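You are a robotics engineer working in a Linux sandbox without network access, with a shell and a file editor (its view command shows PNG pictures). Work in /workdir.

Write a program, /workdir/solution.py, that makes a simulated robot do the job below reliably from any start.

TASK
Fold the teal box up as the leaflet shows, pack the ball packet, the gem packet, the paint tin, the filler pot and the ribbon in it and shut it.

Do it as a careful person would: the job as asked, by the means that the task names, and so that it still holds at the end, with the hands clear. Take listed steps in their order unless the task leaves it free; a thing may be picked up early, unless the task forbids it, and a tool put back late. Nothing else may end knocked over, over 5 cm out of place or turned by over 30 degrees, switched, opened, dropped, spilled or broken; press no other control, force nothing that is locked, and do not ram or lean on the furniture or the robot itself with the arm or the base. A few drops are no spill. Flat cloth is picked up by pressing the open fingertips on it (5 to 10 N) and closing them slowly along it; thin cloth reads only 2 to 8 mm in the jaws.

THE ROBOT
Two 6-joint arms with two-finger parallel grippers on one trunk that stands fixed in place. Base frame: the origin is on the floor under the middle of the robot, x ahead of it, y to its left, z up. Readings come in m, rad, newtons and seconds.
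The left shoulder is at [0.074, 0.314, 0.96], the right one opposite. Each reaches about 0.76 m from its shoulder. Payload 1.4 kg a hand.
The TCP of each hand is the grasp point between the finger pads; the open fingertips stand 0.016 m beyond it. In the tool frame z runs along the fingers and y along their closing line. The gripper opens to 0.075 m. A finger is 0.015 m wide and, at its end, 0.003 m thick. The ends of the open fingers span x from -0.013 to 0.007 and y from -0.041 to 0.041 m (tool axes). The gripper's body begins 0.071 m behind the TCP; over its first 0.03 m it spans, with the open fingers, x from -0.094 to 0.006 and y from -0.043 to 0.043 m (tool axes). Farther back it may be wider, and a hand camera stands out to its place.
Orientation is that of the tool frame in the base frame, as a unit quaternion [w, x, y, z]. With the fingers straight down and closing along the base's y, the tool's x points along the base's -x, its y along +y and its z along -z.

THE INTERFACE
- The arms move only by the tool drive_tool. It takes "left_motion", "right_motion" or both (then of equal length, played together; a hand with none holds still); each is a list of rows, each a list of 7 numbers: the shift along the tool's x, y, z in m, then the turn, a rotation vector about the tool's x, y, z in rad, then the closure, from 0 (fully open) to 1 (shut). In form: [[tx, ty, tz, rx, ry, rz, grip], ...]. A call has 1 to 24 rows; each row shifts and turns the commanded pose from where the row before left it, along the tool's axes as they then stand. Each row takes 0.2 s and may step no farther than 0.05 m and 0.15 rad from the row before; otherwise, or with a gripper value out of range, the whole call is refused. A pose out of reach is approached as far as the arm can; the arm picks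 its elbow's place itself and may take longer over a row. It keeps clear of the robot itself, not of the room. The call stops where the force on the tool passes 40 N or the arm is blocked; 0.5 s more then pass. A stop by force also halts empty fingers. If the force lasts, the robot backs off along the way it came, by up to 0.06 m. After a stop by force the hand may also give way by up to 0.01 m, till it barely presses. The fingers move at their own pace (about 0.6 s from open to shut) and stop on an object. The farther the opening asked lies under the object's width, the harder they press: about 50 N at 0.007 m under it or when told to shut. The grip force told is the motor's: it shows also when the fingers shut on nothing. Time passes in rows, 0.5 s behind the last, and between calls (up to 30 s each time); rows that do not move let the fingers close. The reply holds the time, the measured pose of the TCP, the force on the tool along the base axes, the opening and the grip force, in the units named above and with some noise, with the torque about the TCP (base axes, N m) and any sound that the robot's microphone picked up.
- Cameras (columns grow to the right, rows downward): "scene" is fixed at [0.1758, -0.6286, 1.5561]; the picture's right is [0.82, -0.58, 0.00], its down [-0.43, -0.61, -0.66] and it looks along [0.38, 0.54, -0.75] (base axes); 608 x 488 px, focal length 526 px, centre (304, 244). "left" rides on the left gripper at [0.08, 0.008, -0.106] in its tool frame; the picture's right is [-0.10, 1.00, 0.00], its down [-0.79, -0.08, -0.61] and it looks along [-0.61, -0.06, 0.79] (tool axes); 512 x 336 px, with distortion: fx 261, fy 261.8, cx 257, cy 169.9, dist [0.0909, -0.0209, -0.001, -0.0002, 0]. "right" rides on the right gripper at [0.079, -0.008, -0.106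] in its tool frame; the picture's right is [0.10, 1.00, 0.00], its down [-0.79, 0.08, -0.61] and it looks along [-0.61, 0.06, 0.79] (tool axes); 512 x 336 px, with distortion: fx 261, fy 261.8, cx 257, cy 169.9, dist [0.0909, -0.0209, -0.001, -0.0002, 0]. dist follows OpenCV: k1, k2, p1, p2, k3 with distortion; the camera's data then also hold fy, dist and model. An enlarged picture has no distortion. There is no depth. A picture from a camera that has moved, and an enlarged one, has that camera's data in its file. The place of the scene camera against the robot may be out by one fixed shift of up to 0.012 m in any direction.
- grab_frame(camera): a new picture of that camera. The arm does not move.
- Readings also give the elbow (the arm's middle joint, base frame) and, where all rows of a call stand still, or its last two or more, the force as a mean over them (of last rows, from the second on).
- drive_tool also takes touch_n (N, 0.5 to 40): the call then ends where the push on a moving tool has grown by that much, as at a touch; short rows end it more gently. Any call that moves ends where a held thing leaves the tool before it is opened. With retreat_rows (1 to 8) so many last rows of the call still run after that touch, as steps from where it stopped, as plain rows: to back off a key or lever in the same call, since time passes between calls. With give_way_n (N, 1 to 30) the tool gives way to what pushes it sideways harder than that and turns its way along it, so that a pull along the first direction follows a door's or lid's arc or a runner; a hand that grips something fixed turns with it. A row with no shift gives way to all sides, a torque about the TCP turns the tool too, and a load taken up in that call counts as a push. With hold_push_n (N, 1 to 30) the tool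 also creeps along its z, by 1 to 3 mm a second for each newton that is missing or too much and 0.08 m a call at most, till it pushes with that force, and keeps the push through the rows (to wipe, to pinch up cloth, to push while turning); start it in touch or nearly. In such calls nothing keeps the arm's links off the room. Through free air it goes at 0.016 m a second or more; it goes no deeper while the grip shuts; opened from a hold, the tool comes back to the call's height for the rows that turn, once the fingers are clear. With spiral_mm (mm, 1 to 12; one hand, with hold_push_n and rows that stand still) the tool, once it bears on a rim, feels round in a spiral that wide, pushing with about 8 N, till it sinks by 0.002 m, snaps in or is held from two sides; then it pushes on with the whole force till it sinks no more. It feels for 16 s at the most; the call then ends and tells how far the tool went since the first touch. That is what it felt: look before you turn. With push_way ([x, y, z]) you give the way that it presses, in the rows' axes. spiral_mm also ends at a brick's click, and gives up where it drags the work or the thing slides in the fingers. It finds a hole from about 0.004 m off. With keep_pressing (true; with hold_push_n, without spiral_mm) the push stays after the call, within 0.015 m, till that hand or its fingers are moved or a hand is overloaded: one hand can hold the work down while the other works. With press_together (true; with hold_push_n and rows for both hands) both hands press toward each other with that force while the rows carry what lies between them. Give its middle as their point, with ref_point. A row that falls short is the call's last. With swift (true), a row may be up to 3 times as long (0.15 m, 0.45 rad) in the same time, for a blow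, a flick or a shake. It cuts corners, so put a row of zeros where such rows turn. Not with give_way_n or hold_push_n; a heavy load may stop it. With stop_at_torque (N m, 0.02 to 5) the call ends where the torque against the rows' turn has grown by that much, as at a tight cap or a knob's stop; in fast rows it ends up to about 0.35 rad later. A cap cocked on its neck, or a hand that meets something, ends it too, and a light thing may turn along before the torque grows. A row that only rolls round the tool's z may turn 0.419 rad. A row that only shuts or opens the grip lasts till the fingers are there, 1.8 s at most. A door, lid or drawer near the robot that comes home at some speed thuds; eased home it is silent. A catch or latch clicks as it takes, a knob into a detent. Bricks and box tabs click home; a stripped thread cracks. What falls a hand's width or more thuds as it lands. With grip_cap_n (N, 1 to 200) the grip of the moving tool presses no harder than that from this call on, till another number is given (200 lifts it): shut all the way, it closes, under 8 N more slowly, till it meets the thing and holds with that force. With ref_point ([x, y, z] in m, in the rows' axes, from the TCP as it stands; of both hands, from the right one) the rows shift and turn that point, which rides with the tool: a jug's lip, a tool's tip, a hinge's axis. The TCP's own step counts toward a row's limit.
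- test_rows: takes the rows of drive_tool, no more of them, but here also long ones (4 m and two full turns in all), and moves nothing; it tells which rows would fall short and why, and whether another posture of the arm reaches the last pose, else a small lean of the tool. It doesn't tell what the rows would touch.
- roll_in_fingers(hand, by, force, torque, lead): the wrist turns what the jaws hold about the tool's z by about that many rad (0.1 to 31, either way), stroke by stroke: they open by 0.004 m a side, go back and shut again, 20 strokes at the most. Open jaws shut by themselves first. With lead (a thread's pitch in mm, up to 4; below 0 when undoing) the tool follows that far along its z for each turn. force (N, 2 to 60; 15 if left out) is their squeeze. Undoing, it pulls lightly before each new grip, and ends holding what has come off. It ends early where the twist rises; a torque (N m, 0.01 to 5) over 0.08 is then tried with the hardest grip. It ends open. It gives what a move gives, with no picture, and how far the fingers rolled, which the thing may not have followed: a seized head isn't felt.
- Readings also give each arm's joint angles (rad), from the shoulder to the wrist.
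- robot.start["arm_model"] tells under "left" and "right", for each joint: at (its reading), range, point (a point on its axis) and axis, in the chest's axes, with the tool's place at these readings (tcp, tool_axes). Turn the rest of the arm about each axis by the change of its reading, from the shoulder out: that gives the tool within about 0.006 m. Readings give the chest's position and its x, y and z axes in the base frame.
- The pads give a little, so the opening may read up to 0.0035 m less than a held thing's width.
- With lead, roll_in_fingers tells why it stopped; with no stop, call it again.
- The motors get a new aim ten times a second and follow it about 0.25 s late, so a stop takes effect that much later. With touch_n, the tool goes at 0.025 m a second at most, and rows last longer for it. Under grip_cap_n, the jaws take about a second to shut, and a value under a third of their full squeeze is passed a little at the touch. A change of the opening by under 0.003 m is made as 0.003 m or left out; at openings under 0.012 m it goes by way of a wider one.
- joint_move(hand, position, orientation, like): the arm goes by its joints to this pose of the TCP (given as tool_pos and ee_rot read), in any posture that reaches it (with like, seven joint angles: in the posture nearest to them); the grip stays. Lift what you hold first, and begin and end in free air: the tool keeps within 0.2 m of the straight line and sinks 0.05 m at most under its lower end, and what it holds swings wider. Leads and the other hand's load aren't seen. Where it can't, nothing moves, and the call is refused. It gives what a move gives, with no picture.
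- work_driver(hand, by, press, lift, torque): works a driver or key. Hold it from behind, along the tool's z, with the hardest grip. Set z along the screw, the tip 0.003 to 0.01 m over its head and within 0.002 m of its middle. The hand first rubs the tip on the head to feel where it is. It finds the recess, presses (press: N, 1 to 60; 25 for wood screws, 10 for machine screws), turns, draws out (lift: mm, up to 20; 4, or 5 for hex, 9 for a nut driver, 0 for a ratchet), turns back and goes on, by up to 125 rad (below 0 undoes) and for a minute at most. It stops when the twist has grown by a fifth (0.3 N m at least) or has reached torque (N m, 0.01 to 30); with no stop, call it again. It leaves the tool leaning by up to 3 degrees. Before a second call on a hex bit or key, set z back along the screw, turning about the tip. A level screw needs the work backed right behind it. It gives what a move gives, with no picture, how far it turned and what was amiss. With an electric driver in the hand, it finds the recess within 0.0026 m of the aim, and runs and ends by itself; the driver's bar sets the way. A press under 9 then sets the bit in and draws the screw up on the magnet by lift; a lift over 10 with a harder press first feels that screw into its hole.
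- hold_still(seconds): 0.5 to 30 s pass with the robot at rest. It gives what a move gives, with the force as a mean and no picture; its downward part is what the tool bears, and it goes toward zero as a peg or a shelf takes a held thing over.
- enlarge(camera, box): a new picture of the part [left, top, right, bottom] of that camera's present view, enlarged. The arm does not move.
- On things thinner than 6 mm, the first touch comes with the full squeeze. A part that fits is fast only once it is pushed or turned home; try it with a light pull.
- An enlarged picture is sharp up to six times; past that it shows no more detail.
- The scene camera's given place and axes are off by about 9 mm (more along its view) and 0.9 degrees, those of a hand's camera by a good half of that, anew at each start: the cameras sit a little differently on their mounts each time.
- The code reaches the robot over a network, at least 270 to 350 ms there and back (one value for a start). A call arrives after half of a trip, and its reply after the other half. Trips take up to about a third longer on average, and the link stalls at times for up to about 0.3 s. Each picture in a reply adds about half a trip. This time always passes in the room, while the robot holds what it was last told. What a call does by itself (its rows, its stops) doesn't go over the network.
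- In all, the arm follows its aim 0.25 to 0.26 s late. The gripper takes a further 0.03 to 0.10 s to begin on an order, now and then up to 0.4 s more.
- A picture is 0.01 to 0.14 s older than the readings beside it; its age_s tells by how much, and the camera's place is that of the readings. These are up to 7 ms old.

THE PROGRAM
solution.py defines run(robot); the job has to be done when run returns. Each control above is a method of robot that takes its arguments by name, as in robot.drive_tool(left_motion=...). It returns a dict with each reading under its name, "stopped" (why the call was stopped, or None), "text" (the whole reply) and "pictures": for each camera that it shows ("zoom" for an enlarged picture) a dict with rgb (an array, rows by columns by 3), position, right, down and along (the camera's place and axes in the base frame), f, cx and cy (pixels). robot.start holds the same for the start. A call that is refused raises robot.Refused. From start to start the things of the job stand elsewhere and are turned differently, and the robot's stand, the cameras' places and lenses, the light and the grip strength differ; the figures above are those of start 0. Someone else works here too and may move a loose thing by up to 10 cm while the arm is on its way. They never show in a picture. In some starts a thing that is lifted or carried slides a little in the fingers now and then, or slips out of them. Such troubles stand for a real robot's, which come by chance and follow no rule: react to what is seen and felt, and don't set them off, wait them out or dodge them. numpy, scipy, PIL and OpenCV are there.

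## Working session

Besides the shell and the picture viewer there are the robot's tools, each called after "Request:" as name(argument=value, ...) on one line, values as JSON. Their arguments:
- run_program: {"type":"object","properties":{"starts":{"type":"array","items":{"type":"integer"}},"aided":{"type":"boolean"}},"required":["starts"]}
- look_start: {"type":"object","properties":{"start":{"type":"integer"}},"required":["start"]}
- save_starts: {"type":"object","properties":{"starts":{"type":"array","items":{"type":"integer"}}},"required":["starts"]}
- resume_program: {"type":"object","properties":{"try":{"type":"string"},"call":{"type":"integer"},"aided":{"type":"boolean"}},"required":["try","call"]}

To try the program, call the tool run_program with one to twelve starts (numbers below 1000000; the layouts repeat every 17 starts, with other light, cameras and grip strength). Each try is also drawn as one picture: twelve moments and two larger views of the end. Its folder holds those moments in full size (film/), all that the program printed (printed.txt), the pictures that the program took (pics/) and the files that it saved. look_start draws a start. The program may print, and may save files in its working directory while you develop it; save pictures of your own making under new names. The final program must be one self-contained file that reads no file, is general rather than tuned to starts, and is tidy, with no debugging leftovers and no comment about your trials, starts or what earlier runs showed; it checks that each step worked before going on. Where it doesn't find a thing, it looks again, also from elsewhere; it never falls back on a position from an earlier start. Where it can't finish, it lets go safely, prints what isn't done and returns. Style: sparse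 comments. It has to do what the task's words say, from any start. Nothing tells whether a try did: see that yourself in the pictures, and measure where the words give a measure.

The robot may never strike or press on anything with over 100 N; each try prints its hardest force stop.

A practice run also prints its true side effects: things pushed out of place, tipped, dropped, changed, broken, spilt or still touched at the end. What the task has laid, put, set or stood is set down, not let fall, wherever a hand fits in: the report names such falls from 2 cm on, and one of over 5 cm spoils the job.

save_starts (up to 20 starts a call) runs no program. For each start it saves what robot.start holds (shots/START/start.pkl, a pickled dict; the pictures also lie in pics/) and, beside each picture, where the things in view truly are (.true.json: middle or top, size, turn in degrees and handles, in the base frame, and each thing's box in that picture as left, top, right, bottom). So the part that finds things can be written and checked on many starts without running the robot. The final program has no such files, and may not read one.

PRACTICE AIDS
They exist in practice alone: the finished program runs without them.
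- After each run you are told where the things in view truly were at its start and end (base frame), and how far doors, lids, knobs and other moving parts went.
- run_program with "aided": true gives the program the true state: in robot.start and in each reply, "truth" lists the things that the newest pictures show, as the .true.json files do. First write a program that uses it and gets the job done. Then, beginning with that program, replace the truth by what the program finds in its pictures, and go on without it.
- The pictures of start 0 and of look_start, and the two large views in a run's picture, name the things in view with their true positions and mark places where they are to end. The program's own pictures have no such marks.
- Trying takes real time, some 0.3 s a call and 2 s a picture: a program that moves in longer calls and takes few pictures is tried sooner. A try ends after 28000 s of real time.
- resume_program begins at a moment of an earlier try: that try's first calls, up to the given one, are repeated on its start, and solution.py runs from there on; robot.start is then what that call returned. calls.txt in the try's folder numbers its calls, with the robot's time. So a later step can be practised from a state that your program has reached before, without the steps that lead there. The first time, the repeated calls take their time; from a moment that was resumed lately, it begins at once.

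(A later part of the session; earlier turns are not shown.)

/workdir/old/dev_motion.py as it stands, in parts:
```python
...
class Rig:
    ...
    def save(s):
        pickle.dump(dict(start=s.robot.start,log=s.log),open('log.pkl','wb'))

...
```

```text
truly, at the start (base frame, m): teal box middle [0.405, -0.108, 0.741], turned 152.0 degrees; ball packet middle [0.474, 0.279, 0.758], turned 75.0 degrees; teal box inside top [0.404, -0.11, 0.743], turned 152.0 degrees; gem packet middle [0.562, 0.296, 0.757], turned 75.0 degrees; paint tin middle [0.621, 0.198, 0.758], turned 75.0 degrees; filler pot middle [0.642, 0.275, 0.758], turned 75.0 degrees; ribbon middle [0.541, 0.219, 0.757], turned 75.0 degrees; teal box right side middle [0.309, -0.058, 0.741], turned to -0.0 degrees (shut 90.0, open 0.0); teal box right back ear middle [0.257, -0.158, 0.741], turned to 0.0 degrees (shut 90.0, open 0.0); teal box right front ear middle [0.361, 0.042, 0.741], turned to -0.0 degrees (shut 90.0, open 0.0); teal box back wall middle [0.353, -0.209, 0.741], turned to -0.0 degrees (shut 90.0, open 0.0); teal box front wall middle [0.458, -0.008, 0.741], turned to -0.0 degrees (shut 90.0, open 0.0); supplies board middle [0.54, 0.261, 0.758], turned 75.0 degrees; teal box wall top middle [0.471, 0.019, 0.741], turned to -0.0 degrees (shut 90.0, open 0.0); teal box inner wall middle [0.485, 0.045, 0.741], turned to -0.0 degrees (shut 90.0, open 0.0); teal box right lid wing middle [0.215, -0.262, 0.741], turned to 0.0 degrees (shut 90.0, open 0.0)
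truly, at the end (base frame, m): teal box middle [0.402, -0.064, 0.741], turned -179.0 degrees; ball packet middle [0.436, -0.031, 0.753], turned 0.0 degrees; teal box inside top [0.402, -0.065, 0.743], turned -179.0 degrees; gem packet middle [0.358, -0.062, 0.752], turned -1.0 degrees; paint tin middle [0.366, -0.02, 0.753], turned 0.0 degrees; filler pot middle [0.378, -0.119, 0.753], turned -13.0 degrees; ribbon middle [0.433, -0.091, 0.752], turned 89.0 degrees; teal box lid middle [0.403, -0.166, 0.862], turned to 52.7 degrees (shut 90.0, open 0.0); teal box right lid wing middle [0.327, -0.146, 0.861], turned to 92.2 degrees (shut 90.0, open 0.0); teal box lid flap middle [0.403, -0.132, 0.955], turned to 36.8 degrees (shut 90.0, open 0.0); supplies board middle [0.54, 0.261, 0.758], turned 75.0 degrees; teal box back wall middle [0.403, -0.167, 0.762], turned to 50.0 degrees (shut 90.0, open 0.0); teal box right back ear middle [0.351, -0.148, 0.768], turned to 87.8 degrees (shut 90.0, open 0.0); teal box left lid wing middle [0.479, -0.145, 0.861], turned to 92.7 degrees (shut 90.0, open 0.0); teal box left back ear middle [0.456, -0.147, 0.768], turned to 87.7 degrees (shut 90.0, open 0.0)
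truly, parts that move: teal box right side turns from 90 (shut) to 0 (open) degrees: -0 at the start, -0 to 128.2 on the way, 90 at the end; teal box right back ear turns from 90 (shut) to 0 (open) degrees: 0 at the start, 0 to 148.1 on the way, 87.8 at the end; teal box right front ear turns from 90 (shut) to 0 (open) degrees: -0 at the start, -1 to 130.7 on the way, 89.6 at the end; teal box back wall turns from 90 (shut) to 0 (open) degrees: -0 at the start, -1.4 to 88.2 on the way, 50 at the end; teal box front wall turns from 90 (shut) to 0 (open) degrees: -0 at the start, -4.8 to 90.6 on the way, 89.5 at the end; teal box wall top turns from 90 (shut) to 0 (open) degrees: -0 at the start, -0.1 to 96.1 on the way, 88.9 at the end; teal box inner wall turns from 90 (shut) to 0 (open) degrees: -0 at the start, -0 to 104.2 on the way, 90.3 at the end; teal box right lid wing turns from 90 (shut) to 0 (open) degrees: 0 at the start, 0 to 155.9 on the way, 92.2 at the end
A pinch is broken off: stopped in row 2 (right hand): the force on the tool passed its limit at 40 N (the readings are from after the stop); the commanded pose is now the measured one
Trouble with shutting the lid: the lid doesn't stay shut
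Trouble with shutting the lid: the box has been moved
Trouble with shutting the lid: the box has been moved
Trouble with shutting the lid: the box has been moved
Trouble with shutting the lid: the box has been moved
Not done: shutting the lid

start 143: the program ran to its end; ended at 1635 s after 796 calls; force stops 0; side effects: none; picture: runs/091_start143/film.png
truly, at the start (base frame, m): teal box middle [0.4, -0.177, 0.741], turned 173.0 degrees; ball packet middle [0.422, 0.274, 0.758], turned 70.0 degrees; teal box inside top [0.4, -0.179, 0.743], turned 173.0 degrees; gem packet middle [0.511, 0.283, 0.757], turned 70.0 degrees; paint tin middle [0.561, 0.179, 0.758], turned 70.0 degrees; filler pot middle [0.589, 0.254, 0.758], turned 70.0 degrees; ribbon middle [0.483, 0.208, 0.757], turned 70.0 degrees; teal box right front ear middle [0.306, -0.053, 0.741], turned to -0.0 degrees (shut 90.0, open 0.0); teal box front wall middle [0.413, -0.065, 0.741], turned to -0.0 degrees (shut 90.0, open 0.0); teal box right side middle [0.292, -0.165, 0.741], turned to -0.0 degrees (shut 90.0, open 0.0); teal box wall top middle [0.417, -0.035, 0.741], turned to -0.0 degrees (shut 90.0, open 0.0); teal box inner wall middle [0.42, -0.006, 0.741], turned to -0.0 degrees (shut 90.0, open 0.0); teal box left front ear middle [0.52, -0.078, 0.741], turned to -0.0 degrees (shut 90.0, open 0.0); teal box right back ear middle [0.279, -0.276, 0.741], turned to 0.0 degrees (shut 90.0, open 0.0); teal box left side middle [0.507, -0.19, 0.741], turned to -0.0 degrees (shut 90.0, open 0.0); teal box back wall middle [0.386, -0.29, 0.741], turned to -0.0 degrees (shut 90.0, open 0.0)
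truly, at the end (base frame, m): teal box middle [0.39, -0.028, 0.741], turned -178.0 degrees; ball packet middle [0.424, 0.001, 0.753], turned 1.0 degrees; teal box inside top [0.39, -0.03, 0.743], turned -178.0 degrees; gem packet middle [0.347, -0.031, 0.752], turned 2.0 degrees; paint tin middle [0.356, 0.009, 0.753], turned -5.0 degrees; filler pot middle [0.369, -0.083, 0.753], turned -20.0 degrees; ribbon middle [0.413, -0.052, 0.752], turned -35.0 degrees; supplies board middle [0.486, 0.25, 0.758], turned 70.0 degrees; teal box right back ear middle [0.34, -0.113, 0.768], turned to 89.5 degrees (shut 90.0, open 0.0); teal box back wall middle [0.392, -0.116, 0.768], turned to 87.7 degrees (shut 90.0, open 0.0); teal box left back ear middle [0.445, -0.11, 0.768], turned to 89.5 degrees (shut 90.0, open 0.0)
truly, parts that move: teal box right front ear turns from 90 (shut) to 0 (open) degrees: -0 at the start, -1.4 to 129.9 on the way, 89.6 at the end; teal box front wall turns from 90 (shut) to 0 (open) degrees: -0 at the start, -4.1 to 90.5 on the way, 89.5 at the end; teal box right side turns from 90 (shut) to 0 (open) degrees: -0 at the start, -0 to 128.2 on the way, 89.6 at the end; teal box wall top turns from 90 (shut) to 0 (open) degrees: -0 at the start, -0.1 to 96.8 on the way, 89.3 at the end; teal box inner wall turns from 90 (shut) to 0 (open) degrees: -0 at the start, -0 to 106.9 on the way, 89.9 at the end; teal box left front ear turns from 90 (shut) to 0 (open) degrees: -0 at the start, -22 to 131.7 on the way, 89.6 at the end; teal box right back ear turns from 90 (shut) to 0 (open) degrees: 0 at the start, 0 to 148.6 on the way, 89.5 at the end; teal box left side turns from 90 (shut) to 0 (open) degrees: -0 at the start, -0 to 145.8 on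 the way, 89.2 at the end
A pinch is broken off: the card isn't in the fingers
Trouble with the side walls: the box has been moved
The box is folded, packed and shut.

start 144: the program ran to its end; ended at 1821 s after 844 calls; force stops 0; side effects: none; picture: runs/091_start144/film.png
truly, at the start (base frame, m): teal box middle [0.463, -0.165, 0.741], turned -168.0 degrees; ball packet middle [0.442, 0.184, 0.758], turned 77.0 degrees; teal box inside top [0.463, -0.167, 0.743], turned -168.0 degrees; gem packet middle [0.528, 0.206, 0.757], turned 77.0 degrees; paint tin middle [0.592, 0.109, 0.758], turned 77.0 degrees; filler pot middle [0.609, 0.187, 0.758], turned 77.0 degrees; ribbon middle [0.511, 0.128, 0.757], turned 77.0 degrees; teal box right front ear middle [0.334, -0.078, 0.741], turned to -0.0 degrees (shut 90.0, open 0.0); teal box right side middle [0.357, -0.188, 0.741], turned to -0.0 degrees (shut 90.0, open 0.0); teal box front wall middle [0.439, -0.055, 0.741], turned to -0.0 degrees (shut 90.0, open 0.0); teal box wall top middle [0.433, -0.025, 0.741], turned to -0.0 degrees (shut 90.0, open 0.0); teal box inner wall middle [0.427, 0.003, 0.741], turned to -0.0 degrees (shut 90.0, open 0.0); teal box right back ear middle [0.38, -0.298, 0.741], turned to 0.0 degrees (shut 90.0, open 0.0); teal box left front ear middle [0.545, -0.033, 0.741], turned to -0.0 degrees (shut 90.0, open 0.0); supplies board middle [0.508, 0.169, 0.758], turned 77.0 degrees; teal box back wall middle [0.486, -0.276, 0.741], turned to -0.0 degrees (shut 90.0, open 0.0)
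truly, at the end (base frame, m): teal box middle [0.392, -0.06, 0.741], turned 179.0 degrees; ball packet middle [0.43, -0.03, 0.753], turned 178.0 degrees; teal box inside top [0.392, -0.061, 0.743], turned 179.0 degrees; gem packet middle [0.348, -0.061, 0.752], turned -2.0 degrees; paint tin middle [0.362, -0.02, 0.753], turned 2.0 degrees; filler pot middle [0.37, -0.113, 0.753], turned 2.0 degrees; ribbon middle [0.423, -0.09, 0.752], turned 91.0 degrees; teal box right back ear middle [0.338, -0.142, 0.768], turned to 89.5 degrees (shut 90.0, open 0.0); teal box back wall middle [0.391, -0.147, 0.768], turned to 87.6 degrees (shut 90.0, open 0.0); teal box left back ear middle [0.443, -0.144, 0.768], turned to 89.5 degrees (shut 90.0, open 0.0); supplies board middle [0.508, 0.169, 0.758], turned 77.0 degrees
truly, parts that move: teal box right front ear turns from 90 (shut) to 0 (open) degrees: -0 at the start, -1.6 to 130 on the way, 89.6 at the end; teal box right side turns from 90 (shut) to 0 (open) degrees: -0 at the start, -0 to 116.6 on the way, 89.4 at the end; teal box front wall turns from 90 (shut) to 0 (open) degrees: -0 at the start, -5 to 90.5 on the way, 89.5 at the end; teal box wall top turns from 90 (shut) to 0 (open) degrees: -0 at the start, -0.1 to 102 on the way, 90.4 at the end; teal box inner wall turns from 90 (shut) to 0 (open) degrees: -0 at the start, -0 to 106.2 on the way, 88.8 at the end; teal box right back ear turns from 90 (shut) to 0 (open) degrees: 0 at the start, -2.7 to 148.5 on the way, 89.5 at the end; teal box left front ear turns from 90 (shut) to 0 (open) degrees: -0 at the start, -20.7 to 131.6 on the way, 89.6 at the end; teal box back wall turns from 90 (shut) to 0 (open) degrees: -0 at the start, -0.6 to 87.6 on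 the way, 87.6 at the end
A pinch is broken off: the card isn't in the fingers
The box is folded, packed and shut.

start 145: the program ran to its end; ended at 1926 s after 931 calls; force stops 0; side effects: none; picture: runs/091_start145/film.png
truly, at the start (base frame, m): teal box middle [0.48, -0.189, 0.741], turned 168.0 degrees; ball packet middle [0.686, 0.229, 0.758], turned -77.0 degrees; teal box inside top [0.48, -0.191, 0.743], turned 168.0 degrees; gem packet middle [0.617, 0.171, 0.757], turned -77.0 degrees; paint tin middle [0.518, 0.23, 0.758], turned -77.0 degrees; filler pot middle [0.537, 0.152, 0.758], turned -77.0 degrees; ribbon middle [0.599, 0.249, 0.757], turned -77.0 degrees; teal box right front ear middle [0.397, -0.057, 0.741], turned to -0.0 degrees (shut 90.0, open 0.0); teal box right side middle [0.374, -0.167, 0.741], turned to -0.0 degrees (shut 90.0, open 0.0); teal box front wall middle [0.503, -0.078, 0.741], turned to -0.0 degrees (shut 90.0, open 0.0); teal box right back ear middle [0.351, -0.278, 0.741], turned to 0.0 degrees (shut 90.0, open 0.0); teal box wall top middle [0.509, -0.049, 0.741], turned to -0.0 degrees (shut 90.0, open 0.0); teal box inner wall middle [0.515, -0.02, 0.741], turned to -0.0 degrees (shut 90.0, open 0.0); teal box back wall middle [0.457, -0.3, 0.741], turned to -0.0 degrees (shut 90.0, open 0.0); teal box left front ear middle [0.608, -0.101, 0.741], turned to -0.0 degrees (shut 90.0, open 0.0); teal box left side middle [0.586, -0.211, 0.741], turned to -0.0 degrees (shut 90.0, open 0.0)
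truly, at the end (base frame, m): teal box middle [0.384, -0.031, 0.741], turned -178.0 degrees; ball packet middle [0.406, -0.013, 0.753], turned 168.0 degrees; teal box inside top [0.384, -0.033, 0.743], turned -178.0 degrees; gem packet middle [0.333, -0.034, 0.752], turned 1.0 degrees; paint tin middle [0.342, 0.011, 0.753], turned -151.0 degrees; filler pot middle [0.364, -0.087, 0.753], turned -149.0 degrees; ribbon middle [0.405, -0.062, 0.752], turned 164.0 degrees; teal box right back ear middle [0.334, -0.116, 0.768], turned to 89.5 degrees (shut 90.0, open 0.0); teal box back wall middle [0.386, -0.119, 0.768], turned to 87.7 degrees (shut 90.0, open 0.0)
truly, parts that move: teal box right front ear turns from 90 (shut) to 0 (open) degrees: -0 at the start, -0.4 to 130.9 on the way, 89.6 at the end; teal box right side turns from 90 (shut) to 0 (open) degrees: -0 at the start, -0 to 127.7 on the way, 89.6 at the end; teal box front wall turns from 90 (shut) to 0 (open) degrees: -0 at the start, -3.7 to 90.5 on the way, 89.5 at the end; teal box right back ear turns from 90 (shut) to 0 (open) degrees: 0 at the start, -0.5 to 148 on the way, 89.5 at the end; teal box wall top turns from 90 (shut) to 0 (open) degrees: -0 at the start, -0 to 103.8 on the way, 93.3 at the end; teal box inner wall turns from 90 (shut) to 0 (open) degrees: -0 at the start, -0 to 100.1 on the way, 86 at the end; teal box back wall turns from 90 (shut) to 0 (open) degrees: -0 at the start, -1 to 88.1 on the way, 87.7 at the end; teal box left front ear turns from 90 (shut) to 0 (open) degrees: -0 at the start, -20.7 to 131.1 on the way, 89.6 at the end
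A pinch is broken off: the card isn't in the fingers
A pinch is broken off: the card isn't in the fingers
The box is folded, packed and shut.

start 146: the program ran to its end; ended at 1825 s after 844 calls; force stops 1, the hardest at 40 N; side effects: none; picture: runs/091_start146/film.png
truly, at the start (base frame, m): teal box middle [0.379, -0.173, 0.741], turned -162.0 degrees; ball packet middle [0.435, 0.218, 0.758], turned 98.0 degrees; teal box inside top [0.379, -0.175, 0.743], turned -162.0 degrees; gem packet middle [0.508, 0.269, 0.757], turned 98.0 degrees; paint tin middle [0.602, 0.201, 0.758], turned 98.0 degrees; filler pot middle [0.591, 0.28, 0.758], turned 98.0 degrees; ribbon middle [0.52, 0.19, 0.757], turned 98.0 degrees; teal box right front ear middle [0.241, -0.1, 0.741], turned to -0.0 degrees (shut 90.0, open 0.0); teal box wall top middle [0.334, -0.037, 0.741], turned to -0.0 degrees (shut 90.0, open 0.0); teal box inner wall middle [0.324, -0.009, 0.741], turned to -0.0 degrees (shut 90.0, open 0.0); teal box front wall middle [0.343, -0.066, 0.741], turned to -0.0 degrees (shut 90.0, open 0.0); supplies board middle [0.502, 0.227, 0.758], turned 98.0 degrees; teal box right side middle [0.276, -0.207, 0.741], turned to -0.0 degrees (shut 90.0, open 0.0); teal box left front ear middle [0.446, -0.032, 0.741], turned to -0.0 degrees (shut 90.0, open 0.0); teal box left side middle [0.481, -0.139, 0.741], turned to -0.0 degrees (shut 90.0, open 0.0); teal box right back ear middle [0.311, -0.314, 0.741], turned to 0.0 degrees (shut 90.0, open 0.0)
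truly, at the end (base frame, m): teal box middle [0.401, -0.038, 0.741], turned -180.0 degrees; ball packet middle [0.439, -0.011, 0.753], turned -179.0 degrees; teal box inside top [0.401, -0.04, 0.743], turned -180.0 degrees; gem packet middle [0.362, -0.043, 0.752], turned -179.0 degrees; paint tin middle [0.369, -0.001, 0.753], turned 24.0 degrees; filler pot middle [0.374, -0.093, 0.753], turned 9.0 degrees; ribbon middle [0.429, -0.066, 0.752], turned 39.0 degrees; supplies board middle [0.502, 0.227, 0.758], turned 98.0 degrees; teal box right back ear middle [0.349, -0.122, 0.768], turned to 89.5 degrees (shut 90.0, open 0.0); teal box back wall middle [0.402, -0.126, 0.768], turned to 87.6 degrees (shut 90.0, open 0.0); teal box left back ear middle [0.454, -0.121, 0.768], turned to 89.5 degrees (shut 90.0, open 0.0)
truly, parts that move: teal box right front ear turns from 90 (shut) to 0 (open) degrees: -0 at the start, -1.5 to 130 on the way, 89.6 at the end; teal box wall top turns from 90 (shut) to 0 (open) degrees: -0 at the start, -0.1 to 96.1 on the way, 88.1 at the end; teal box inner wall turns from 90 (shut) to 0 (open) degrees: -0 at the start, -0 to 108.1 on the way, 91.1 at the end; teal box front wall turns from 90 (shut) to 0 (open) degrees: -0 at the start, -3.7 to 90.5 on the way, 89.5 at the end; teal box right side turns from 90 (shut) to 0 (open) degrees: -0 at the start, -0 to 126.7 on the way, 89.7 at the end; teal box left front ear turns from 90 (shut) to 0 (open) degrees: -0 at the start, -2.9 to 131.4 on the way, 89.6 at the end; teal box left side turns from 90 (shut) to 0 (open) degrees: -0 at the start, -0 to 136.7 on the way, 89.1 at the end; teal box right back ear turns from 90 (shut) to 0 (open) degrees: 0 at the start, 0 to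 147.8 on the way, 89.5 at the end
A pinch is broken off: stopped in row 3 (right hand): the force on the tool passed its limit at 40 N (the readings are from after the stop); the commanded pose is now the measured one
The box is folded, packed and shut.

start 147: the program ran to its end; ended at 1932 s after 935 calls; force stops 0; side effects: none; picture: runs/091_start147/film.png
truly, at the start (base frame, m): teal box middle [0.367, -0.236, 0.741], turned 157.0 degrees; ball packet middle [0.462, 0.123, 0.758], turned -128.0 degrees; teal box inside top [0.366, -0.237, 0.743], turned 157.0 degrees; gem packet middle [0.374, 0.14, 0.757], turned -128.0 degrees; paint tin middle [0.357, 0.254, 0.758], turned -128.0 degrees; filler pot middle [0.308, 0.19, 0.758], turned -128.0 degrees; ribbon middle [0.423, 0.203, 0.757], turned -128.0 degrees; teal box right front ear middle [0.31, -0.09, 0.741], turned to -0.0 degrees (shut 90.0, open 0.0); teal box front wall middle [0.411, -0.131, 0.741], turned to -0.0 degrees (shut 90.0, open 0.0); teal box right side middle [0.267, -0.194, 0.741], turned to -0.0 degrees (shut 90.0, open 0.0); teal box wall top middle [0.422, -0.103, 0.741], turned to -0.0 degrees (shut 90.0, open 0.0); teal box inner wall middle [0.433, -0.076, 0.741], turned to -0.0 degrees (shut 90.0, open 0.0); supplies board middle [0.408, 0.164, 0.758], turned -128.0 degrees; teal box left front ear middle [0.51, -0.173, 0.741], turned to -0.0 degrees (shut 90.0, open 0.0); teal box left side middle [0.467, -0.277, 0.741], turned to -0.0 degrees (shut 90.0, open 0.0); teal box back wall middle [0.324, -0.34, 0.741], turned to -0.0 degrees (shut 90.0, open 0.0)
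truly, at the end (base frame, m): teal box middle [0.364, -0.135, 0.741], turned -179.0 degrees; ball packet middle [0.402, -0.106, 0.753], turned -179.0 degrees; teal box inside top [0.364, -0.137, 0.743], turned -179.0 degrees; gem packet middle [0.322, -0.138, 0.752], turned -180.0 degrees; paint tin middle [0.334, -0.093, 0.753], turned 158.0 degrees; filler pot middle [0.342, -0.186, 0.753], turned 173.0 degrees; ribbon middle [0.397, -0.16, 0.752], turned 173.0 degrees; teal box right back ear middle [0.313, -0.219, 0.768], turned to 89.5 degrees (shut 90.0, open 0.0); teal box back wall middle [0.365, -0.223, 0.768], turned to 87.6 degrees (shut 90.0, open 0.0); teal box left back ear middle [0.418, -0.218, 0.768], turned to 89.4 degrees (shut 90.0, open 0.0); teal box lid middle [0.364, -0.142, 0.795], turned to 92.3 degrees (shut 90.0, open 0.0); teal box right lid wing middle [0.287, -0.14, 0.774], turned to 91.1 degrees (shut 90.0, open 0.0); teal box right side middle [0.282, -0.136, 0.768], turned to 90.1 degrees (shut 90.0, open 0.0); supplies board middle [0.408, 0.164, 0.758], turned -128.0 degrees; teal box left lid wing middle [0.441, -0.138, 0.774], turned to 88.9 degrees (shut 90.0, open 0.0); leaflet middle [0.625, -0.255, 0.873], turned -97.0 degrees
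truly, parts that move: teal box right front ear turns from 90 (shut) to 0 (open) degrees: -0 at the start, -3.7 to 131.4 on the way, 89.6 at the end; teal box front wall turns from 90 (shut) to 0 (open) degrees: -0 at the start, -3.2 to 90.5 on the way, 89.5 at the end; teal box right side turns from 90 (shut) to 0 (open) degrees: -0 at the start, -0 to 137.3 on the way, 90.1 at the end; teal box wall top turns from 90 (shut) to 0 (open) degrees: -0 at the start, -0.1 to 95.5 on the way, 88.8 at the end; teal box inner wall turns from 90 (shut) to 0 (open) degrees: -0 at the start, -0 to 107.5 on the way, 90.4 at the end; teal box left front ear turns from 90 (shut) to 0 (open) degrees: -0 at the start, -5.7 to 131 on the way, 89.6 at the end; teal box left side turns from 90 (shut) to 0 (open) degrees: -0 at the start, -0 to 138.6 on the way, 89.3 at the end; teal box back wall turns from 90 (shut) to 0 (open) degrees: -0 at the start, -1.4 to 87.6 on the way, 87.6 at the end
A pinch is broken off: the card isn't in the fingers
The box is folded, packed and shut.
```

```bash
cd /workdir; ls runs/091_start142 runs/091_start142/film; ls runs/091_start142/pics | tail -30; tail -60 runs/091_start142/calls.txt | cut -c1-200; cat > /tmp/ends.py <<'E'
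import sys,glob
from PIL import Image,ImageDraw
R=sorted(glob.glob('runs/%s*'%sys.argv[1])); W=Image.new('RGB',(4*400,((len(R)+3)//4)*320))
for i,r in enumerate(R):
    f=sorted(glob.glob(r+'/film/*scene*') or glob.glob(r+'/film/*'))[-1]
    im=Image.open(f).convert('RGB'); w,h=im.size
    im=im.crop((0,int(h*.05),int(w*.62),int(h*.67))).resize((400,320),Image.LANCZOS); ImageDraw.Draw(im).text((4,4),r[5:],fill='red'); W.paste(im,(i%4*400,i//4*320))
W.save('pics/ends.png')
E
python3 /tmp/ends.py 091_
```

```text
runs/091_start142:
calls.txt
film
film.png
pics
printed.txt
solution.py

runs/091_start142/film:
00_0s.png
01_56s.png
02_102s.png
03_163s.png
04_260s.png
05_414s.png
06_641s.png
07_789s.png
08_978s.png
09_1205s.png
10_1488s.png
11_1833s.png
811_left.json
811_left.png
812_left.json
812_left.png
814_left.json
814_left.png
815_left.json
815_left.png
817_left.json
817_left.png
818_left.json
818_left.png
821_left.json
821_left.png
830_right.json
830_right.png
831_right.json
831_right.png
835_right.json
835_right.png
846_right.json
846_right.png
848_right.json
848_right.png
851_right.json
851_right.png
854_right.json
854_right.png
923_right.json
923_right.png
812 1722.9 s drive_tool
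813 1724.0 s drive_tool
814 1725.0 s drive_tool
815 1726.3 s drive_tool
816 1727.3 s drive_tool
817 1728.4 s drive_tool
818 1729.9 s drive_tool
819 1730.9 s drive_tool
820 1732.7 s drive_tool
821 1734.0 s drive_tool
822 1735.0 s drive_tool
823 1736.6 s drive_tool
824 1737.7 s drive_tool
825 1738.7 s drive_tool
826 1740.0 s drive_tool
827 1741.0 s drive_tool
828 1742.1 s drive_tool
829 1743.4 s drive_tool
830 1744.5 s drive_tool
831 1745.6 s drive_tool
832 1747.0 s drive_tool
833 1748.1 s drive_tool
834 1749.2 s drive_tool
835 1750.4 s drive_tool
836 1751.7 s drive_tool
837 1752.9 s drive_tool
838 1754.1 s drive_tool
839 1755.3 s drive_tool
840 1756.4 s drive_tool
841 1758.0 s drive_tool
842 1759.0 s drive_tool
843 1760.3 s drive_tool
844 1761.4 s drive_tool
845 1762.4 s drive_tool
846 1763.5 s drive_tool
847 1764.6 s drive_tool
848 1765.6 s drive_tool
849 1766.7 s drive_tool
850 1782.5 s hold_still
851 1785.8 s drive_tool
852 1787.3 s drive_tool
853 1788.5 s drive_tool
854 1794.2 s drive_tool
855 1796.1 s drive_tool
856 1801.8 s drive_tool
857 1804.8 s drive_tool
858 1805.2 s grab_frame
859 1818.5 s drive_tool
860 1821.2 s drive_tool
861 1822.3 s drive_tool
862 1823.3 s drive_tool
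863 1824.4 s drive_tool
864 1825.5 s drive_tool
865 1826.5 s drive_tool
866 1827.6 s drive_tool
867 1828.7 s drive_tool
868 1829.7 s drive_tool
869 1830.8 s drive_tool
870 1831.9 s drive_tool
871 1833.0 s drive_tool
```

View /workdir/pics/ends.png

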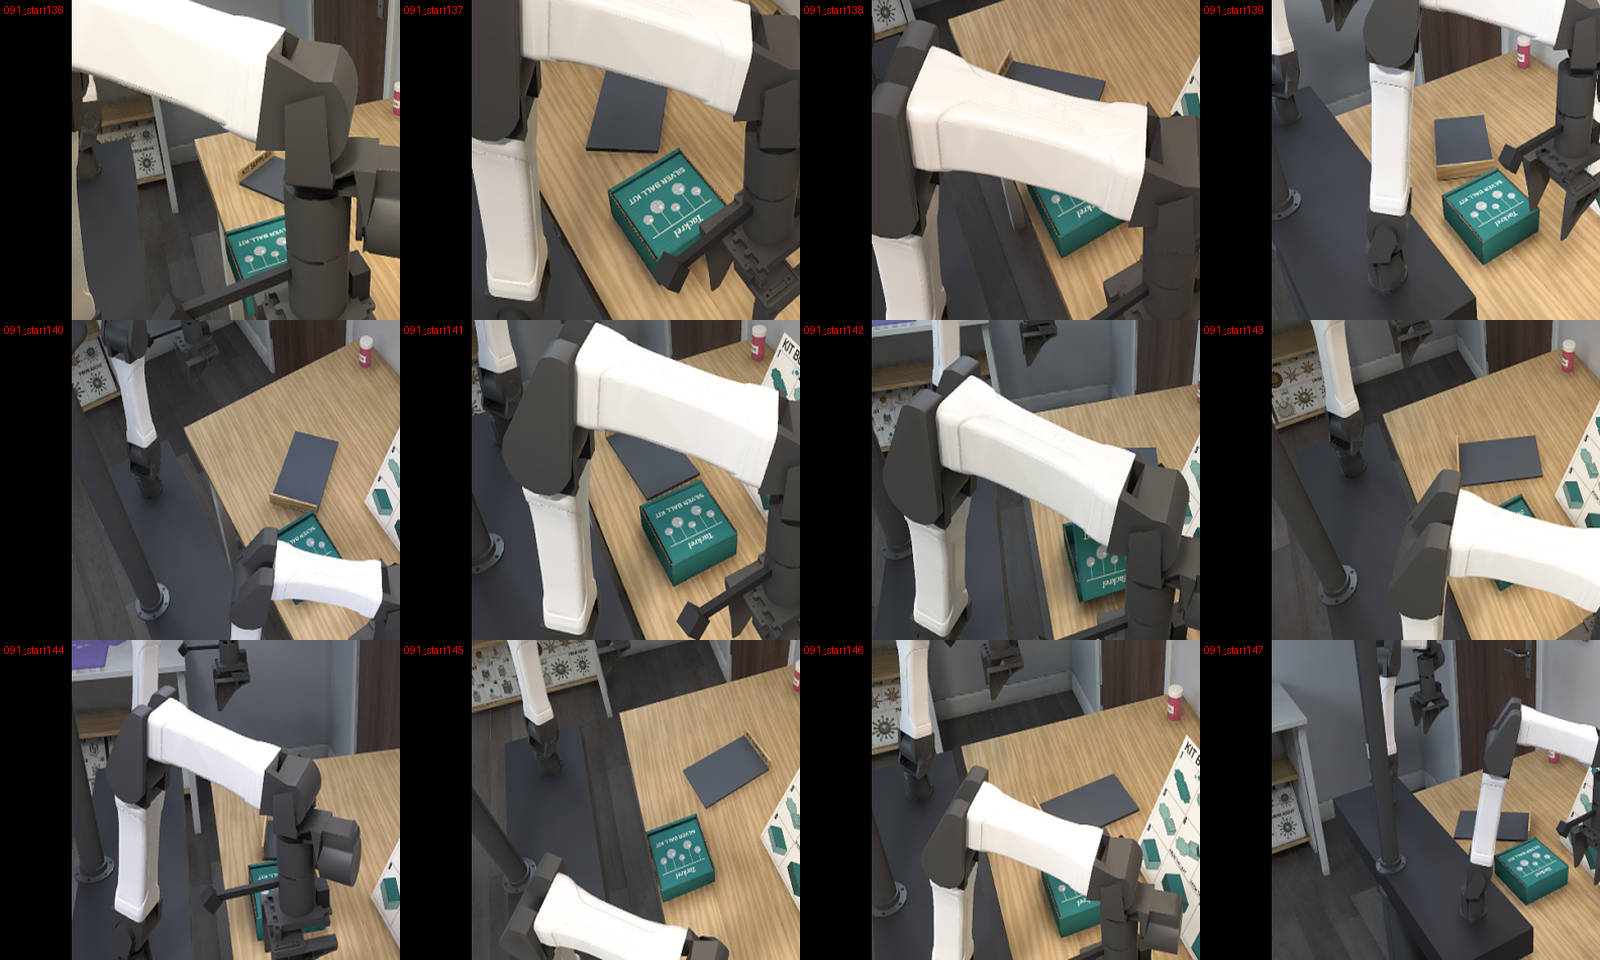

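```bash
cd /workdir; cat > /tmp/ends2.py <<'E'
import sys,glob,re
from PIL import Image,ImageDraw
R=sorted(glob.glob('runs/%s*'%sys.argv[1])); W=Image.new('RGB',(4*400,((len(R)+3)//4)*263))
for i,r in enumerate(R):
    f=max(glob.glob(r+'/pics/*_right.png'),key=lambda f:int(re.findall(r'(\d+)_right',f)[0]))
    im=Image.open(f).convert('RGB').resize((400,263),Image.LANCZOS); ImageDraw.Draw(im).text((4,4),r[5:]+' '+f.split('/')[-1],fill='red'); W.paste(im,(i%4*400,i//4*263))
W.save('pics/ends2.png')
E
python3 /tmp/ends2.py 091_; grep -n "grab\|hold\|joint" runs/091_start142/calls.txt | tail -22; python3 - <<'E'
from PIL import Image,ImageDraw
import glob
N=[830,831,835,846,848,851,854,923]; W=Image.new('RGB',(4*400,2*263))
for i,n in enumerate(N):
    im=Image.open('/workdir/runs/091_start142/pics/%d_right.png'%n).convert('RGB').resize((400,263)); ImageDraw.Draw(im).text((4,4),str(n),fill='red'); W.paste(im,(i%4*400,i//4*263))
W.save('/workdir/pics/t.png')
E
```

```text
740:740 1570.6 s grab_frame
742:742 1575.9 s grab_frame
743:743 1576.7 s grab_frame
745:745 1581.4 s grab_frame
746:746 1582.1 s grab_frame
748:748 1585.5 s grab_frame
749:749 1586.2 s grab_frame
751:751 1590.0 s grab_frame
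752:752 1590.7 s grab_frame
754:754 1594.7 s grab_frame
755:755 1595.4 s grab_frame
758:758 1604.5 s grab_frame
767:767 1622.4 s grab_frame
768:768 1623.4 s grab_frame
772:772 1637.9 s grab_frame
778:778 1655.5 s hold_still
782:782 1662.9 s grab_frame
784:784 1670.4 s grab_frame
787:787 1680.6 s grab_frame
790:790 1690.0 s grab_frame
850:850 1782.5 s hold_still
858:858 1805.2 s grab_frame
```

View /workdir/pics/ends2.png

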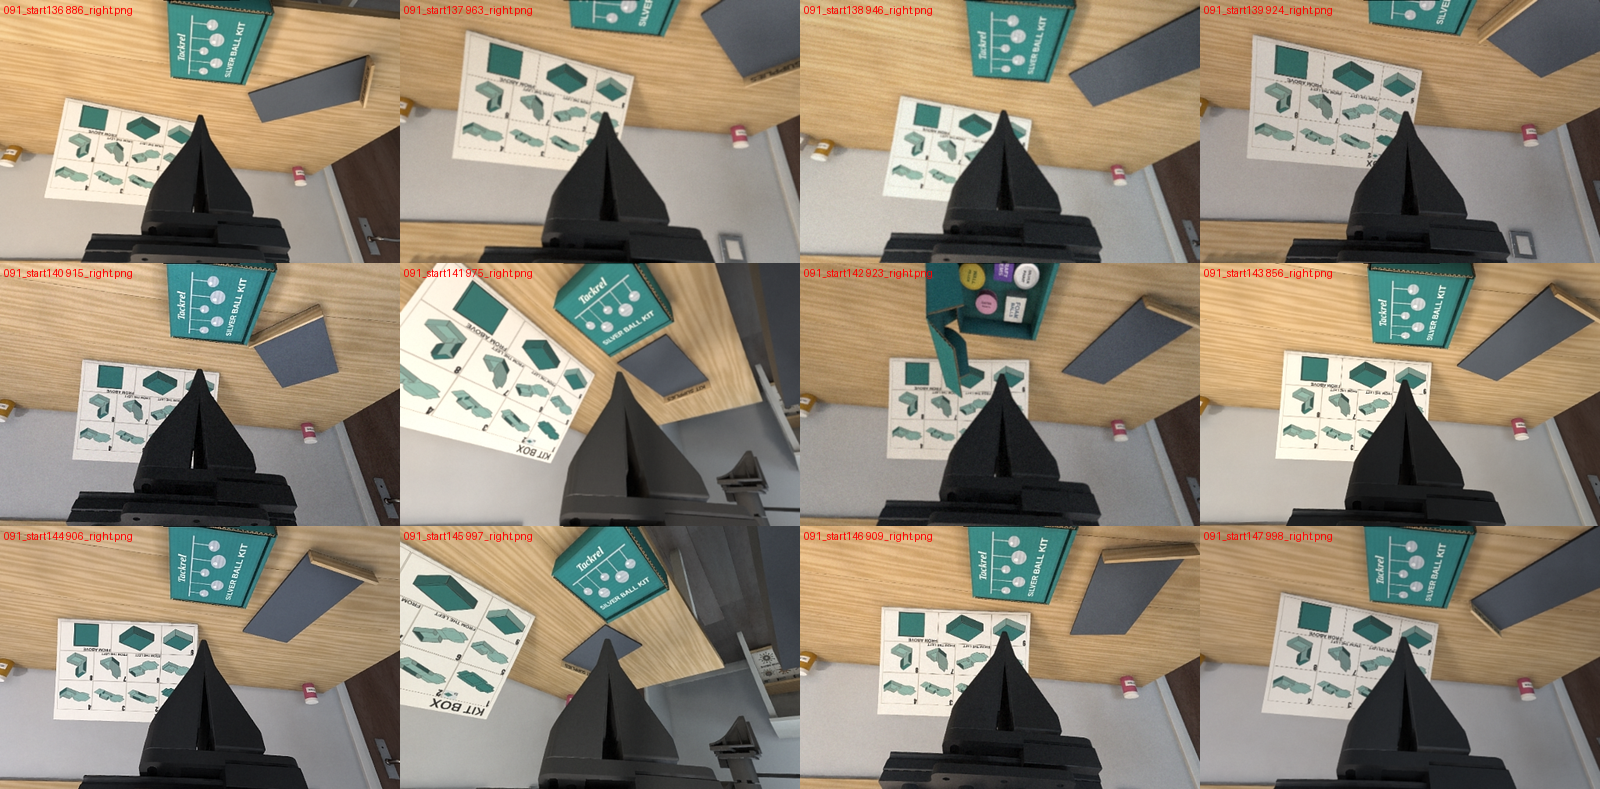

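View /workdir/pics/t.png

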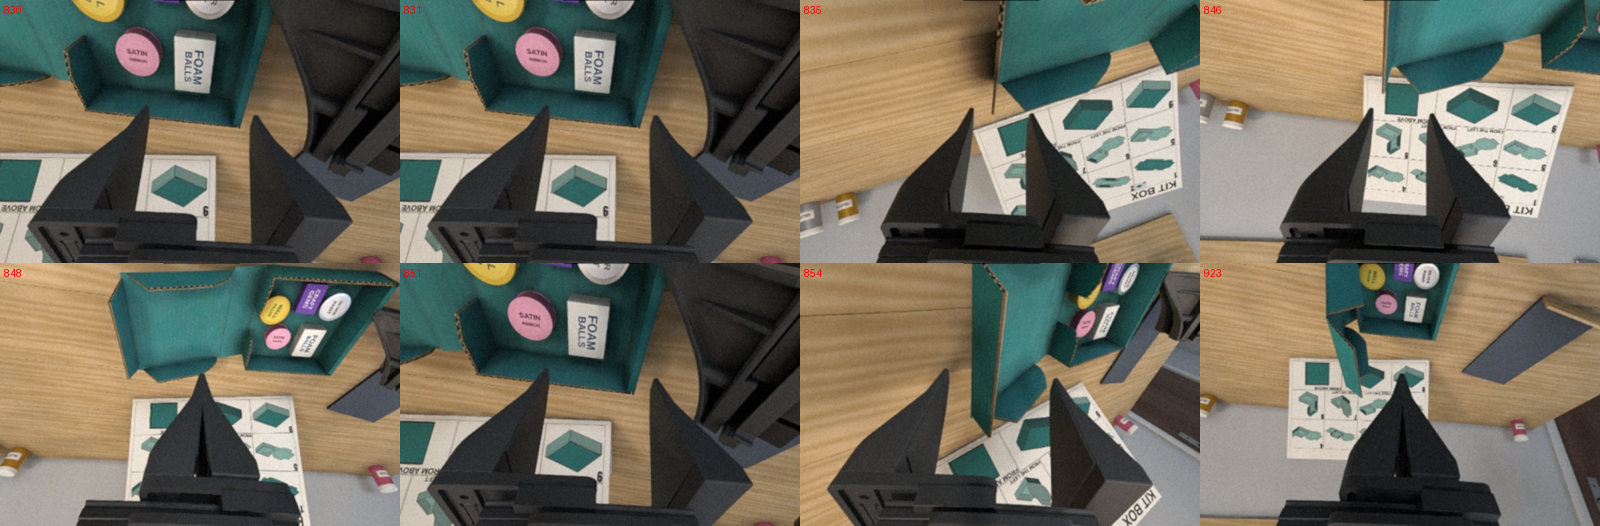

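```bash
cd /workdir; for r in runs/088_start125 runs/088_start121 runs/088_start124; do echo $r; sed -n '/== 10/,$p' $r/out.txt | cut -c1-170; done; for r in runs/08[4689]_* runs/090*; do echo $r $(grep -c " tuck " $r/out.txt) $(grep " lag " $r/out.txt | awk '{printf "%.0f ", $3*1000}'); done; cat /tmp/bx.py
```

```text
runs/088_start125
== 10 shutting the lid #742 t=1526
  #750 steady [-44.1  79.2  51.1] T(0.414 -0.030 -1) top 90 inner 89 nbe 86 fbe 87
 look #753 r n88 0.98 UNSHOWN T(0.414 -0.030 -1) e(-27 0 -0.9 z0.6) top 80/90 inner 99/89 nbe 70/86
 look #754 r n88 0.97 T(0.414 -0.030 -1) e(-27 -0 -0.9 z0.3) top 80/90 inner 99/89 fbe 87/87
 look #768 r n124 0.93 T(0.415 -0.032 -1) e(-37 -5 0.1 z-1.2) top 80/90 inner 99/89 back 22/? lid 2/-0 flap 67/62
  #768 prop T(0.415 -0.032 -1) top 90 inner 89 flap 62 nw 91 fw 91
  #780 lag -0.0004 T(0.415 -0.032 -1) top 90 inner 89 lid 63 flap 62 nw 91 fw 91
  #784 tuck (66, 0, 66, 34) T(0.415 -0.032 -1) top 90 inner 89 lid 63 flap 67 nw 91 fw 91
  #787 tuck (67, -4, 83, 28) T(0.415 -0.032 -1) top 90 inner 89 lid 69 flap 78 nw 91 fw 91
  #790 tuck (69, -7, 100, 25) T(0.415 -0.032 -1) top 90 inner 89 lid 71 flap 98 nw 91 fw 91
  #793 tuck (71, -9, 114, 25) T(0.415 -0.032 -1) top 90 inner 89 lid 72 flap 104 nw 90 fw 91
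  #796 tuck (74, -10, 117, 24) T(0.415 -0.032 -1) top 90 inner 89 lid 75 flap 104 nw 90 fw 91
  #799 tuck (78, -10, 117, 24) T(0.415 -0.032 -1) top 90 inner 89 lid 79 flap 103 nw 90 fw 90
  #802 tuck (82, -10, 116, 20) T(0.415 -0.032 -1) top 90 inner 89 lid 81 flap 103 nw 90 fw 90
  #802 lag 0.0001 T(0.415 -0.032 -1) top 90 inner 89 lid 81 flap 103 nw 90 fw 90
  #805 tuck (84, -10, 113, 18) T(0.415 -0.032 -1) top 90 inner 89 lid 83 flap 102 nw 90 fw 90
  #808 lag -0.0037 T(0.415 -0.032 -1) top 90 inner 89 lid 89 flap 90 nw 90 fw 90
  #810 lag -0.0024 T(0.415 -0.032 -1) top 90 inner 89 lid 91 flap 88 nw 90 fw 90
  #812 lag 0.0021 T(0.415 -0.032 -1) top 90 inner 89 lid 92 flap 88 nw 90 fw 90
  #814 lag 0.0014 T(0.415 -0.032 -1) top 90 inner 89 lid 94 flap 86 nw 90 fw 90
 look #823 r n171 0.98 UNSHOWN T(0.415 -0.032 -1) e(-28 -4 -0.6 z-1.7) top 80/90 inner 99/89 back 86/88 lid 94/94 flap 64/86
 look #823 r n160 0.99 T(0.415 -0.032 -1) e(-29 -4 -0.7 z-1.1) top 80/90 inner 99/89 lid 94/94 flap 89/86
== end #825 t=1717 T(0.415 -0.032 -1) back 88 nbe 90 fbe 90
runs/088_start121
== 10 shutting the lid #739 t=1558
  #748 steady [-43.1  78.1  48.9] T(0.401 -0.068 0) top 88 inner 91 nbe 87 fbe 87
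 look #752 r n90 0.88 T(0.401 -0.067 0) e(-13 1 0.1 z1.2) top 80/88 inner 99/91 nbe 85/87
 look #753 r n90 0.89 T(0.401 -0.067 0) e(-13 1 0.1 z0.7) top 80/88 inner 99/91 fbe 87/87
 look #766 r n131 0.95 T(0.401 -0.068 1) e(-19 -0 -0.7 z-0.2) top 80/88 inner 99/91 back 21/? lid 3/-0 flap 66/63
  #766 prop T(0.401 -0.068 1) top 88 inner 91 flap 63 nw 91
  #777 lag 0.0009 T(0.400 -0.068 1) top 89 inner 91 lid 62 flap 63 nw 91 fw 92
  #781 tuck (66, 0, 66, 34) T(0.400 -0.068 1) top 89 inner 91 lid 62 flap 73 nw 91 fw 92
  #784 tuck (67, -4, 83, 28) T(0.400 -0.068 1) top 89 inner 91 lid 69 flap 82 nw 91 fw 92
  #787 tuck (69, -7, 100, 25) T(0.400 -0.068 1) top 89 inner 91 lid 71 flap 102 nw 91 fw 92
  #790 tuck (71, -9, 114, 25) T(0.400 -0.068 1) top 89 inner 91 lid 72 flap 108 nw 91 fw 92
  #793 tuck (74, -10, 117, 24) T(0.400 -0.068 1) top 89 inner 91 lid 75 flap 114 nw 90 fw 91
  #796 tuck (78, -10, 117, 24) T(0.400 -0.068 1) front 89 top 89 inner 91 lid 78 flap 115 nw 90 fw 91
  #799 tuck (82, -10, 116, 20) T(0.400 -0.068 0) front 89 top 89 inner 91 lid 80 flap 114 nw 90 fw 91
  #799 lag 0.0029 T(0.400 -0.068 0) front 89 top 89 inner 91 lid 80 flap 114 nw 90 fw 91
  #802 tuck (84, -10, 113, 18) T(0.400 -0.068 0) front 89 top 89 inner 91 lid 81 flap 113 nw 90 fw 90
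  #805 lag -0.0057 T(0.400 -0.069 0) top 89 inner 90 lid 90 flap 89 nw 90 fw 90
  #807 lag -0.0047 T(0.400 -0.069 0) top 89 inner 90 lid 92 flap 88 nw 90 fw 90
  #809 lag 0.0008 T(0.400 -0.069 0) top 89 inner 90 lid 92 flap 87 nw 90 fw 90
  #811 lag 0.0014 T(0.400 -0.069 0) top 89 inner 90 lid 94 flap 86 nw 90 fw 90
 look #820 r n172 0.90 UNSHOWN T(0.400 -0.069 0) e(-12 -1 0.1 z-0.3) top 80/89 inner 99/90 back 89/88 lid 91/94 flap 62/86
 look #820 r n187 0.88 T(0.400 -0.069 0) e(-12 -1 0.0 z-0.1) top 80/89 inner 99/90 lid 91/94 flap 89/86
== end #822 t=1745 T(0.400 -0.069 0) back 88 nbe 90 fbe 90
runs/088_start124
== 10 shutting the lid #742 t=1564
  #751 steady [-41.5  76.9  51.9] T(0.373 -0.049 1) top 86 inner 94 nbe 87 fbe 87
 look #754 r n84 0.92 UNSHOWN T(0.373 -0.049 1) e(20 -1 0.1 z0.8) top 80/86 inner 99/94 nbe 70/87
 look #755 r n83 0.93 T(0.373 -0.049 1) e(21 -2 0.1 z0.5) top 80/86 inner 99/94 fbe 86/87
 look #769 r n120 0.88 T(0.374 -0.050 2) e(9 -9 -0.5 z0.8) top 80/86 inner 99/94 back 18/? lid 3/-1 flap 64/61
  #769 prop T(0.374 -0.050 2) top 86 inner 94 flap 61 nw 92
  #781 lag 0.0009 T(0.374 -0.050 2) top 86 inner 94 lid 60 flap 61 nw 92
  #785 tuck (66, 0, 66, 34) T(0.374 -0.050 2) top 86 inner 94 lid 61 flap 69 nw 92 fw 92
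  #788 tuck (67, -4, 83, 28) T(0.374 -0.050 2) top 86 inner 94 lid 65 flap 81 nw 92 fw 92
  #791 tuck (69, -7, 100, 25) T(0.374 -0.050 2) top 86 inner 94 lid 70 flap 94 nw 91 fw 92
  #794 tuck (71, -9, 114, 25) T(0.374 -0.050 2) top 86 inner 94 lid 72 flap 98 nw 91 fw 91
  #797 tuck (74, -10, 117, 24) T(0.374 -0.050 2) top 86 inner 94 lid 75 flap 98 nw 91 fw 91
  #800 tuck (78, -10, 117, 24) T(0.374 -0.050 2) top 86 inner 94 lid 78 flap 99 nw 90 fw 91
  #803 tuck (82, -10, 116, 20) T(0.374 -0.050 2) top 86 inner 94 lid 80 flap 99 nw 90 fw 91
  #803 lag 0.001 T(0.374 -0.050 2) top 86 inner 94 lid 80 flap 99 nw 90 fw 91
  #806 tuck (84, -10, 113, 18) T(0.374 -0.050 2) top 86 inner 94 lid 82 flap 99 nw 90 fw 91
  #809 lag -0.0021 T(0.373 -0.050 2) top 86 inner 94 lid 86 flap 92 nw 90
  #811 lag -0.0019 T(0.373 -0.050 2) top 86 inner 94 lid 88 flap 91 nw 90
  #813 lag 0.0019 T(0.373 -0.050 2) top 86 inner 94 lid 91 flap 89 nw 90
  #815 lag 0.0023 T(0.373 -0.050 2) top 86 inner 94 lid 92 flap 87 nw 90
 look #824 r n206 0.88 UNSHOWN T(0.373 -0.050 2) e(17 -7 -0.5 z-2.1) top 80/86 back 88/88 lid 92/92 flap 74/?
 look #824 r n197 0.88 T(0.373 -0.050 2) e(17 -7 -0.5 z-1.8) top 80/86 lid 93/92
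== end #825 t=1757 T(0.373 -0.050 2) back 88 nbe 90 fbe 90
runs/084_start70 8 0 -0 -5 -2 1 1
runs/084_start71 8 -0 -2 -2 -1 -1 2
runs/084_start72 8 -1 0 -2 -1 2 5
runs/084_start73 0
runs/084_start74 8 0 -1 -4 -3 1 1
runs/084_start77 8 1 1 -3 -1 1 5
runs/084_start79 8 1 0 -5 -4 1 4
runs/084_start80 8 -0 -12 2 3 7 9
runs/084_start82 8 -1 0 -1 -2 0 0
runs/084_start83 8 -1 2 -6 -5 1 1
runs/084_start84 8 1 0 -1 -2 2 2
runs/084_start85 8 1 4 -2 -2 2 0
runs/086_start102 8 0 -3 -4 -2 2 1
runs/086_start103 8 2 -0 -1 -2 0 -0
runs/086_start105 8 0 0 -1 -0 2 5
runs/086_start107 8 -0 0 -5 -3 1 0
runs/086_start109 8 0 -2 1 -0 2 4
runs/086_start110 8 0 0 -5 -4 2 1
runs/086_start111 8 1 -1 -2 -1 1 -1
runs/086_start112 8 1 -0 -4 -4 2 1
runs/086_start114 8 -3 4 -3 -2 -0 -0
runs/086_start115 8 0 0 -5 -3 2 1
runs/086_start116 8 0 2 -4 -3 1 1
runs/086_start117 8 1 1 -3 -3 2 0
runs/088_start120 0
runs/088_start121 8 1 3 -6 -5 1 1
runs/088_start122 0
runs/088_start123 8 0 1 -5 -5 1 1
runs/088_start124 8 1 1 -2 -2 2 2
runs/088_start125 8 -0 0 -4 -2 2 1
runs/088_start130 8 -1 -0 -4 -2 -2 -0
runs/088_start135 8 -1 0 -3 -2 2 0
runs/089_start120 8 -0 -0 -3 -2 0 -0
runs/090_start122 8 0 0 -1 -0 0 0
"""bx.py RUN a b hand name: per call: box pose, crease, opening"""
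import sys,glob,pickle,numpy as np
np.set_printoptions(suppress=True,precision=0,linewidth=200)
run=sorted(glob.glob('/workdir/runs/'+sys.argv[1]+'*'))[-1]; a,b=int(sys.argv[2]),int(sys.argv[3]); h=sys.argv[4]; names=sys.argv[5:]
for n,name,kw,r in pickle.load(open(run+'/calls.pkl','rb')):
    if a<=n<=b and h+'_tool_pos' in r:
        t={x['name']:x for x in r.get('truth',[])}; B=t.get('teal box'); m=kw.get(h+'_motion')
        print(n,name[:4],'%2d'%len(m) if m else '  ','cap%d'%kw['grip_cap_n'] if kw.get('grip_cap_n',200)<200 else '','g%.0f'%(75*(1-m[-1][6])) if m else '',np.array(r[h+'_tool_pos'])*1e3,'w%.1f %.0fN'%(r[h+'_gripper_width']*1e3,r[h+'_gripper_force']),np.array(r[h+'_ft_force']),(np.array(B['centre'])*1e3,round(B['yaw']%360-180),B['tilt']) if B else '',[t['teal box '+k]['now'] if 'teal box '+k in t else None for k in names],'STOP' if r.get('stopped') else '')
```

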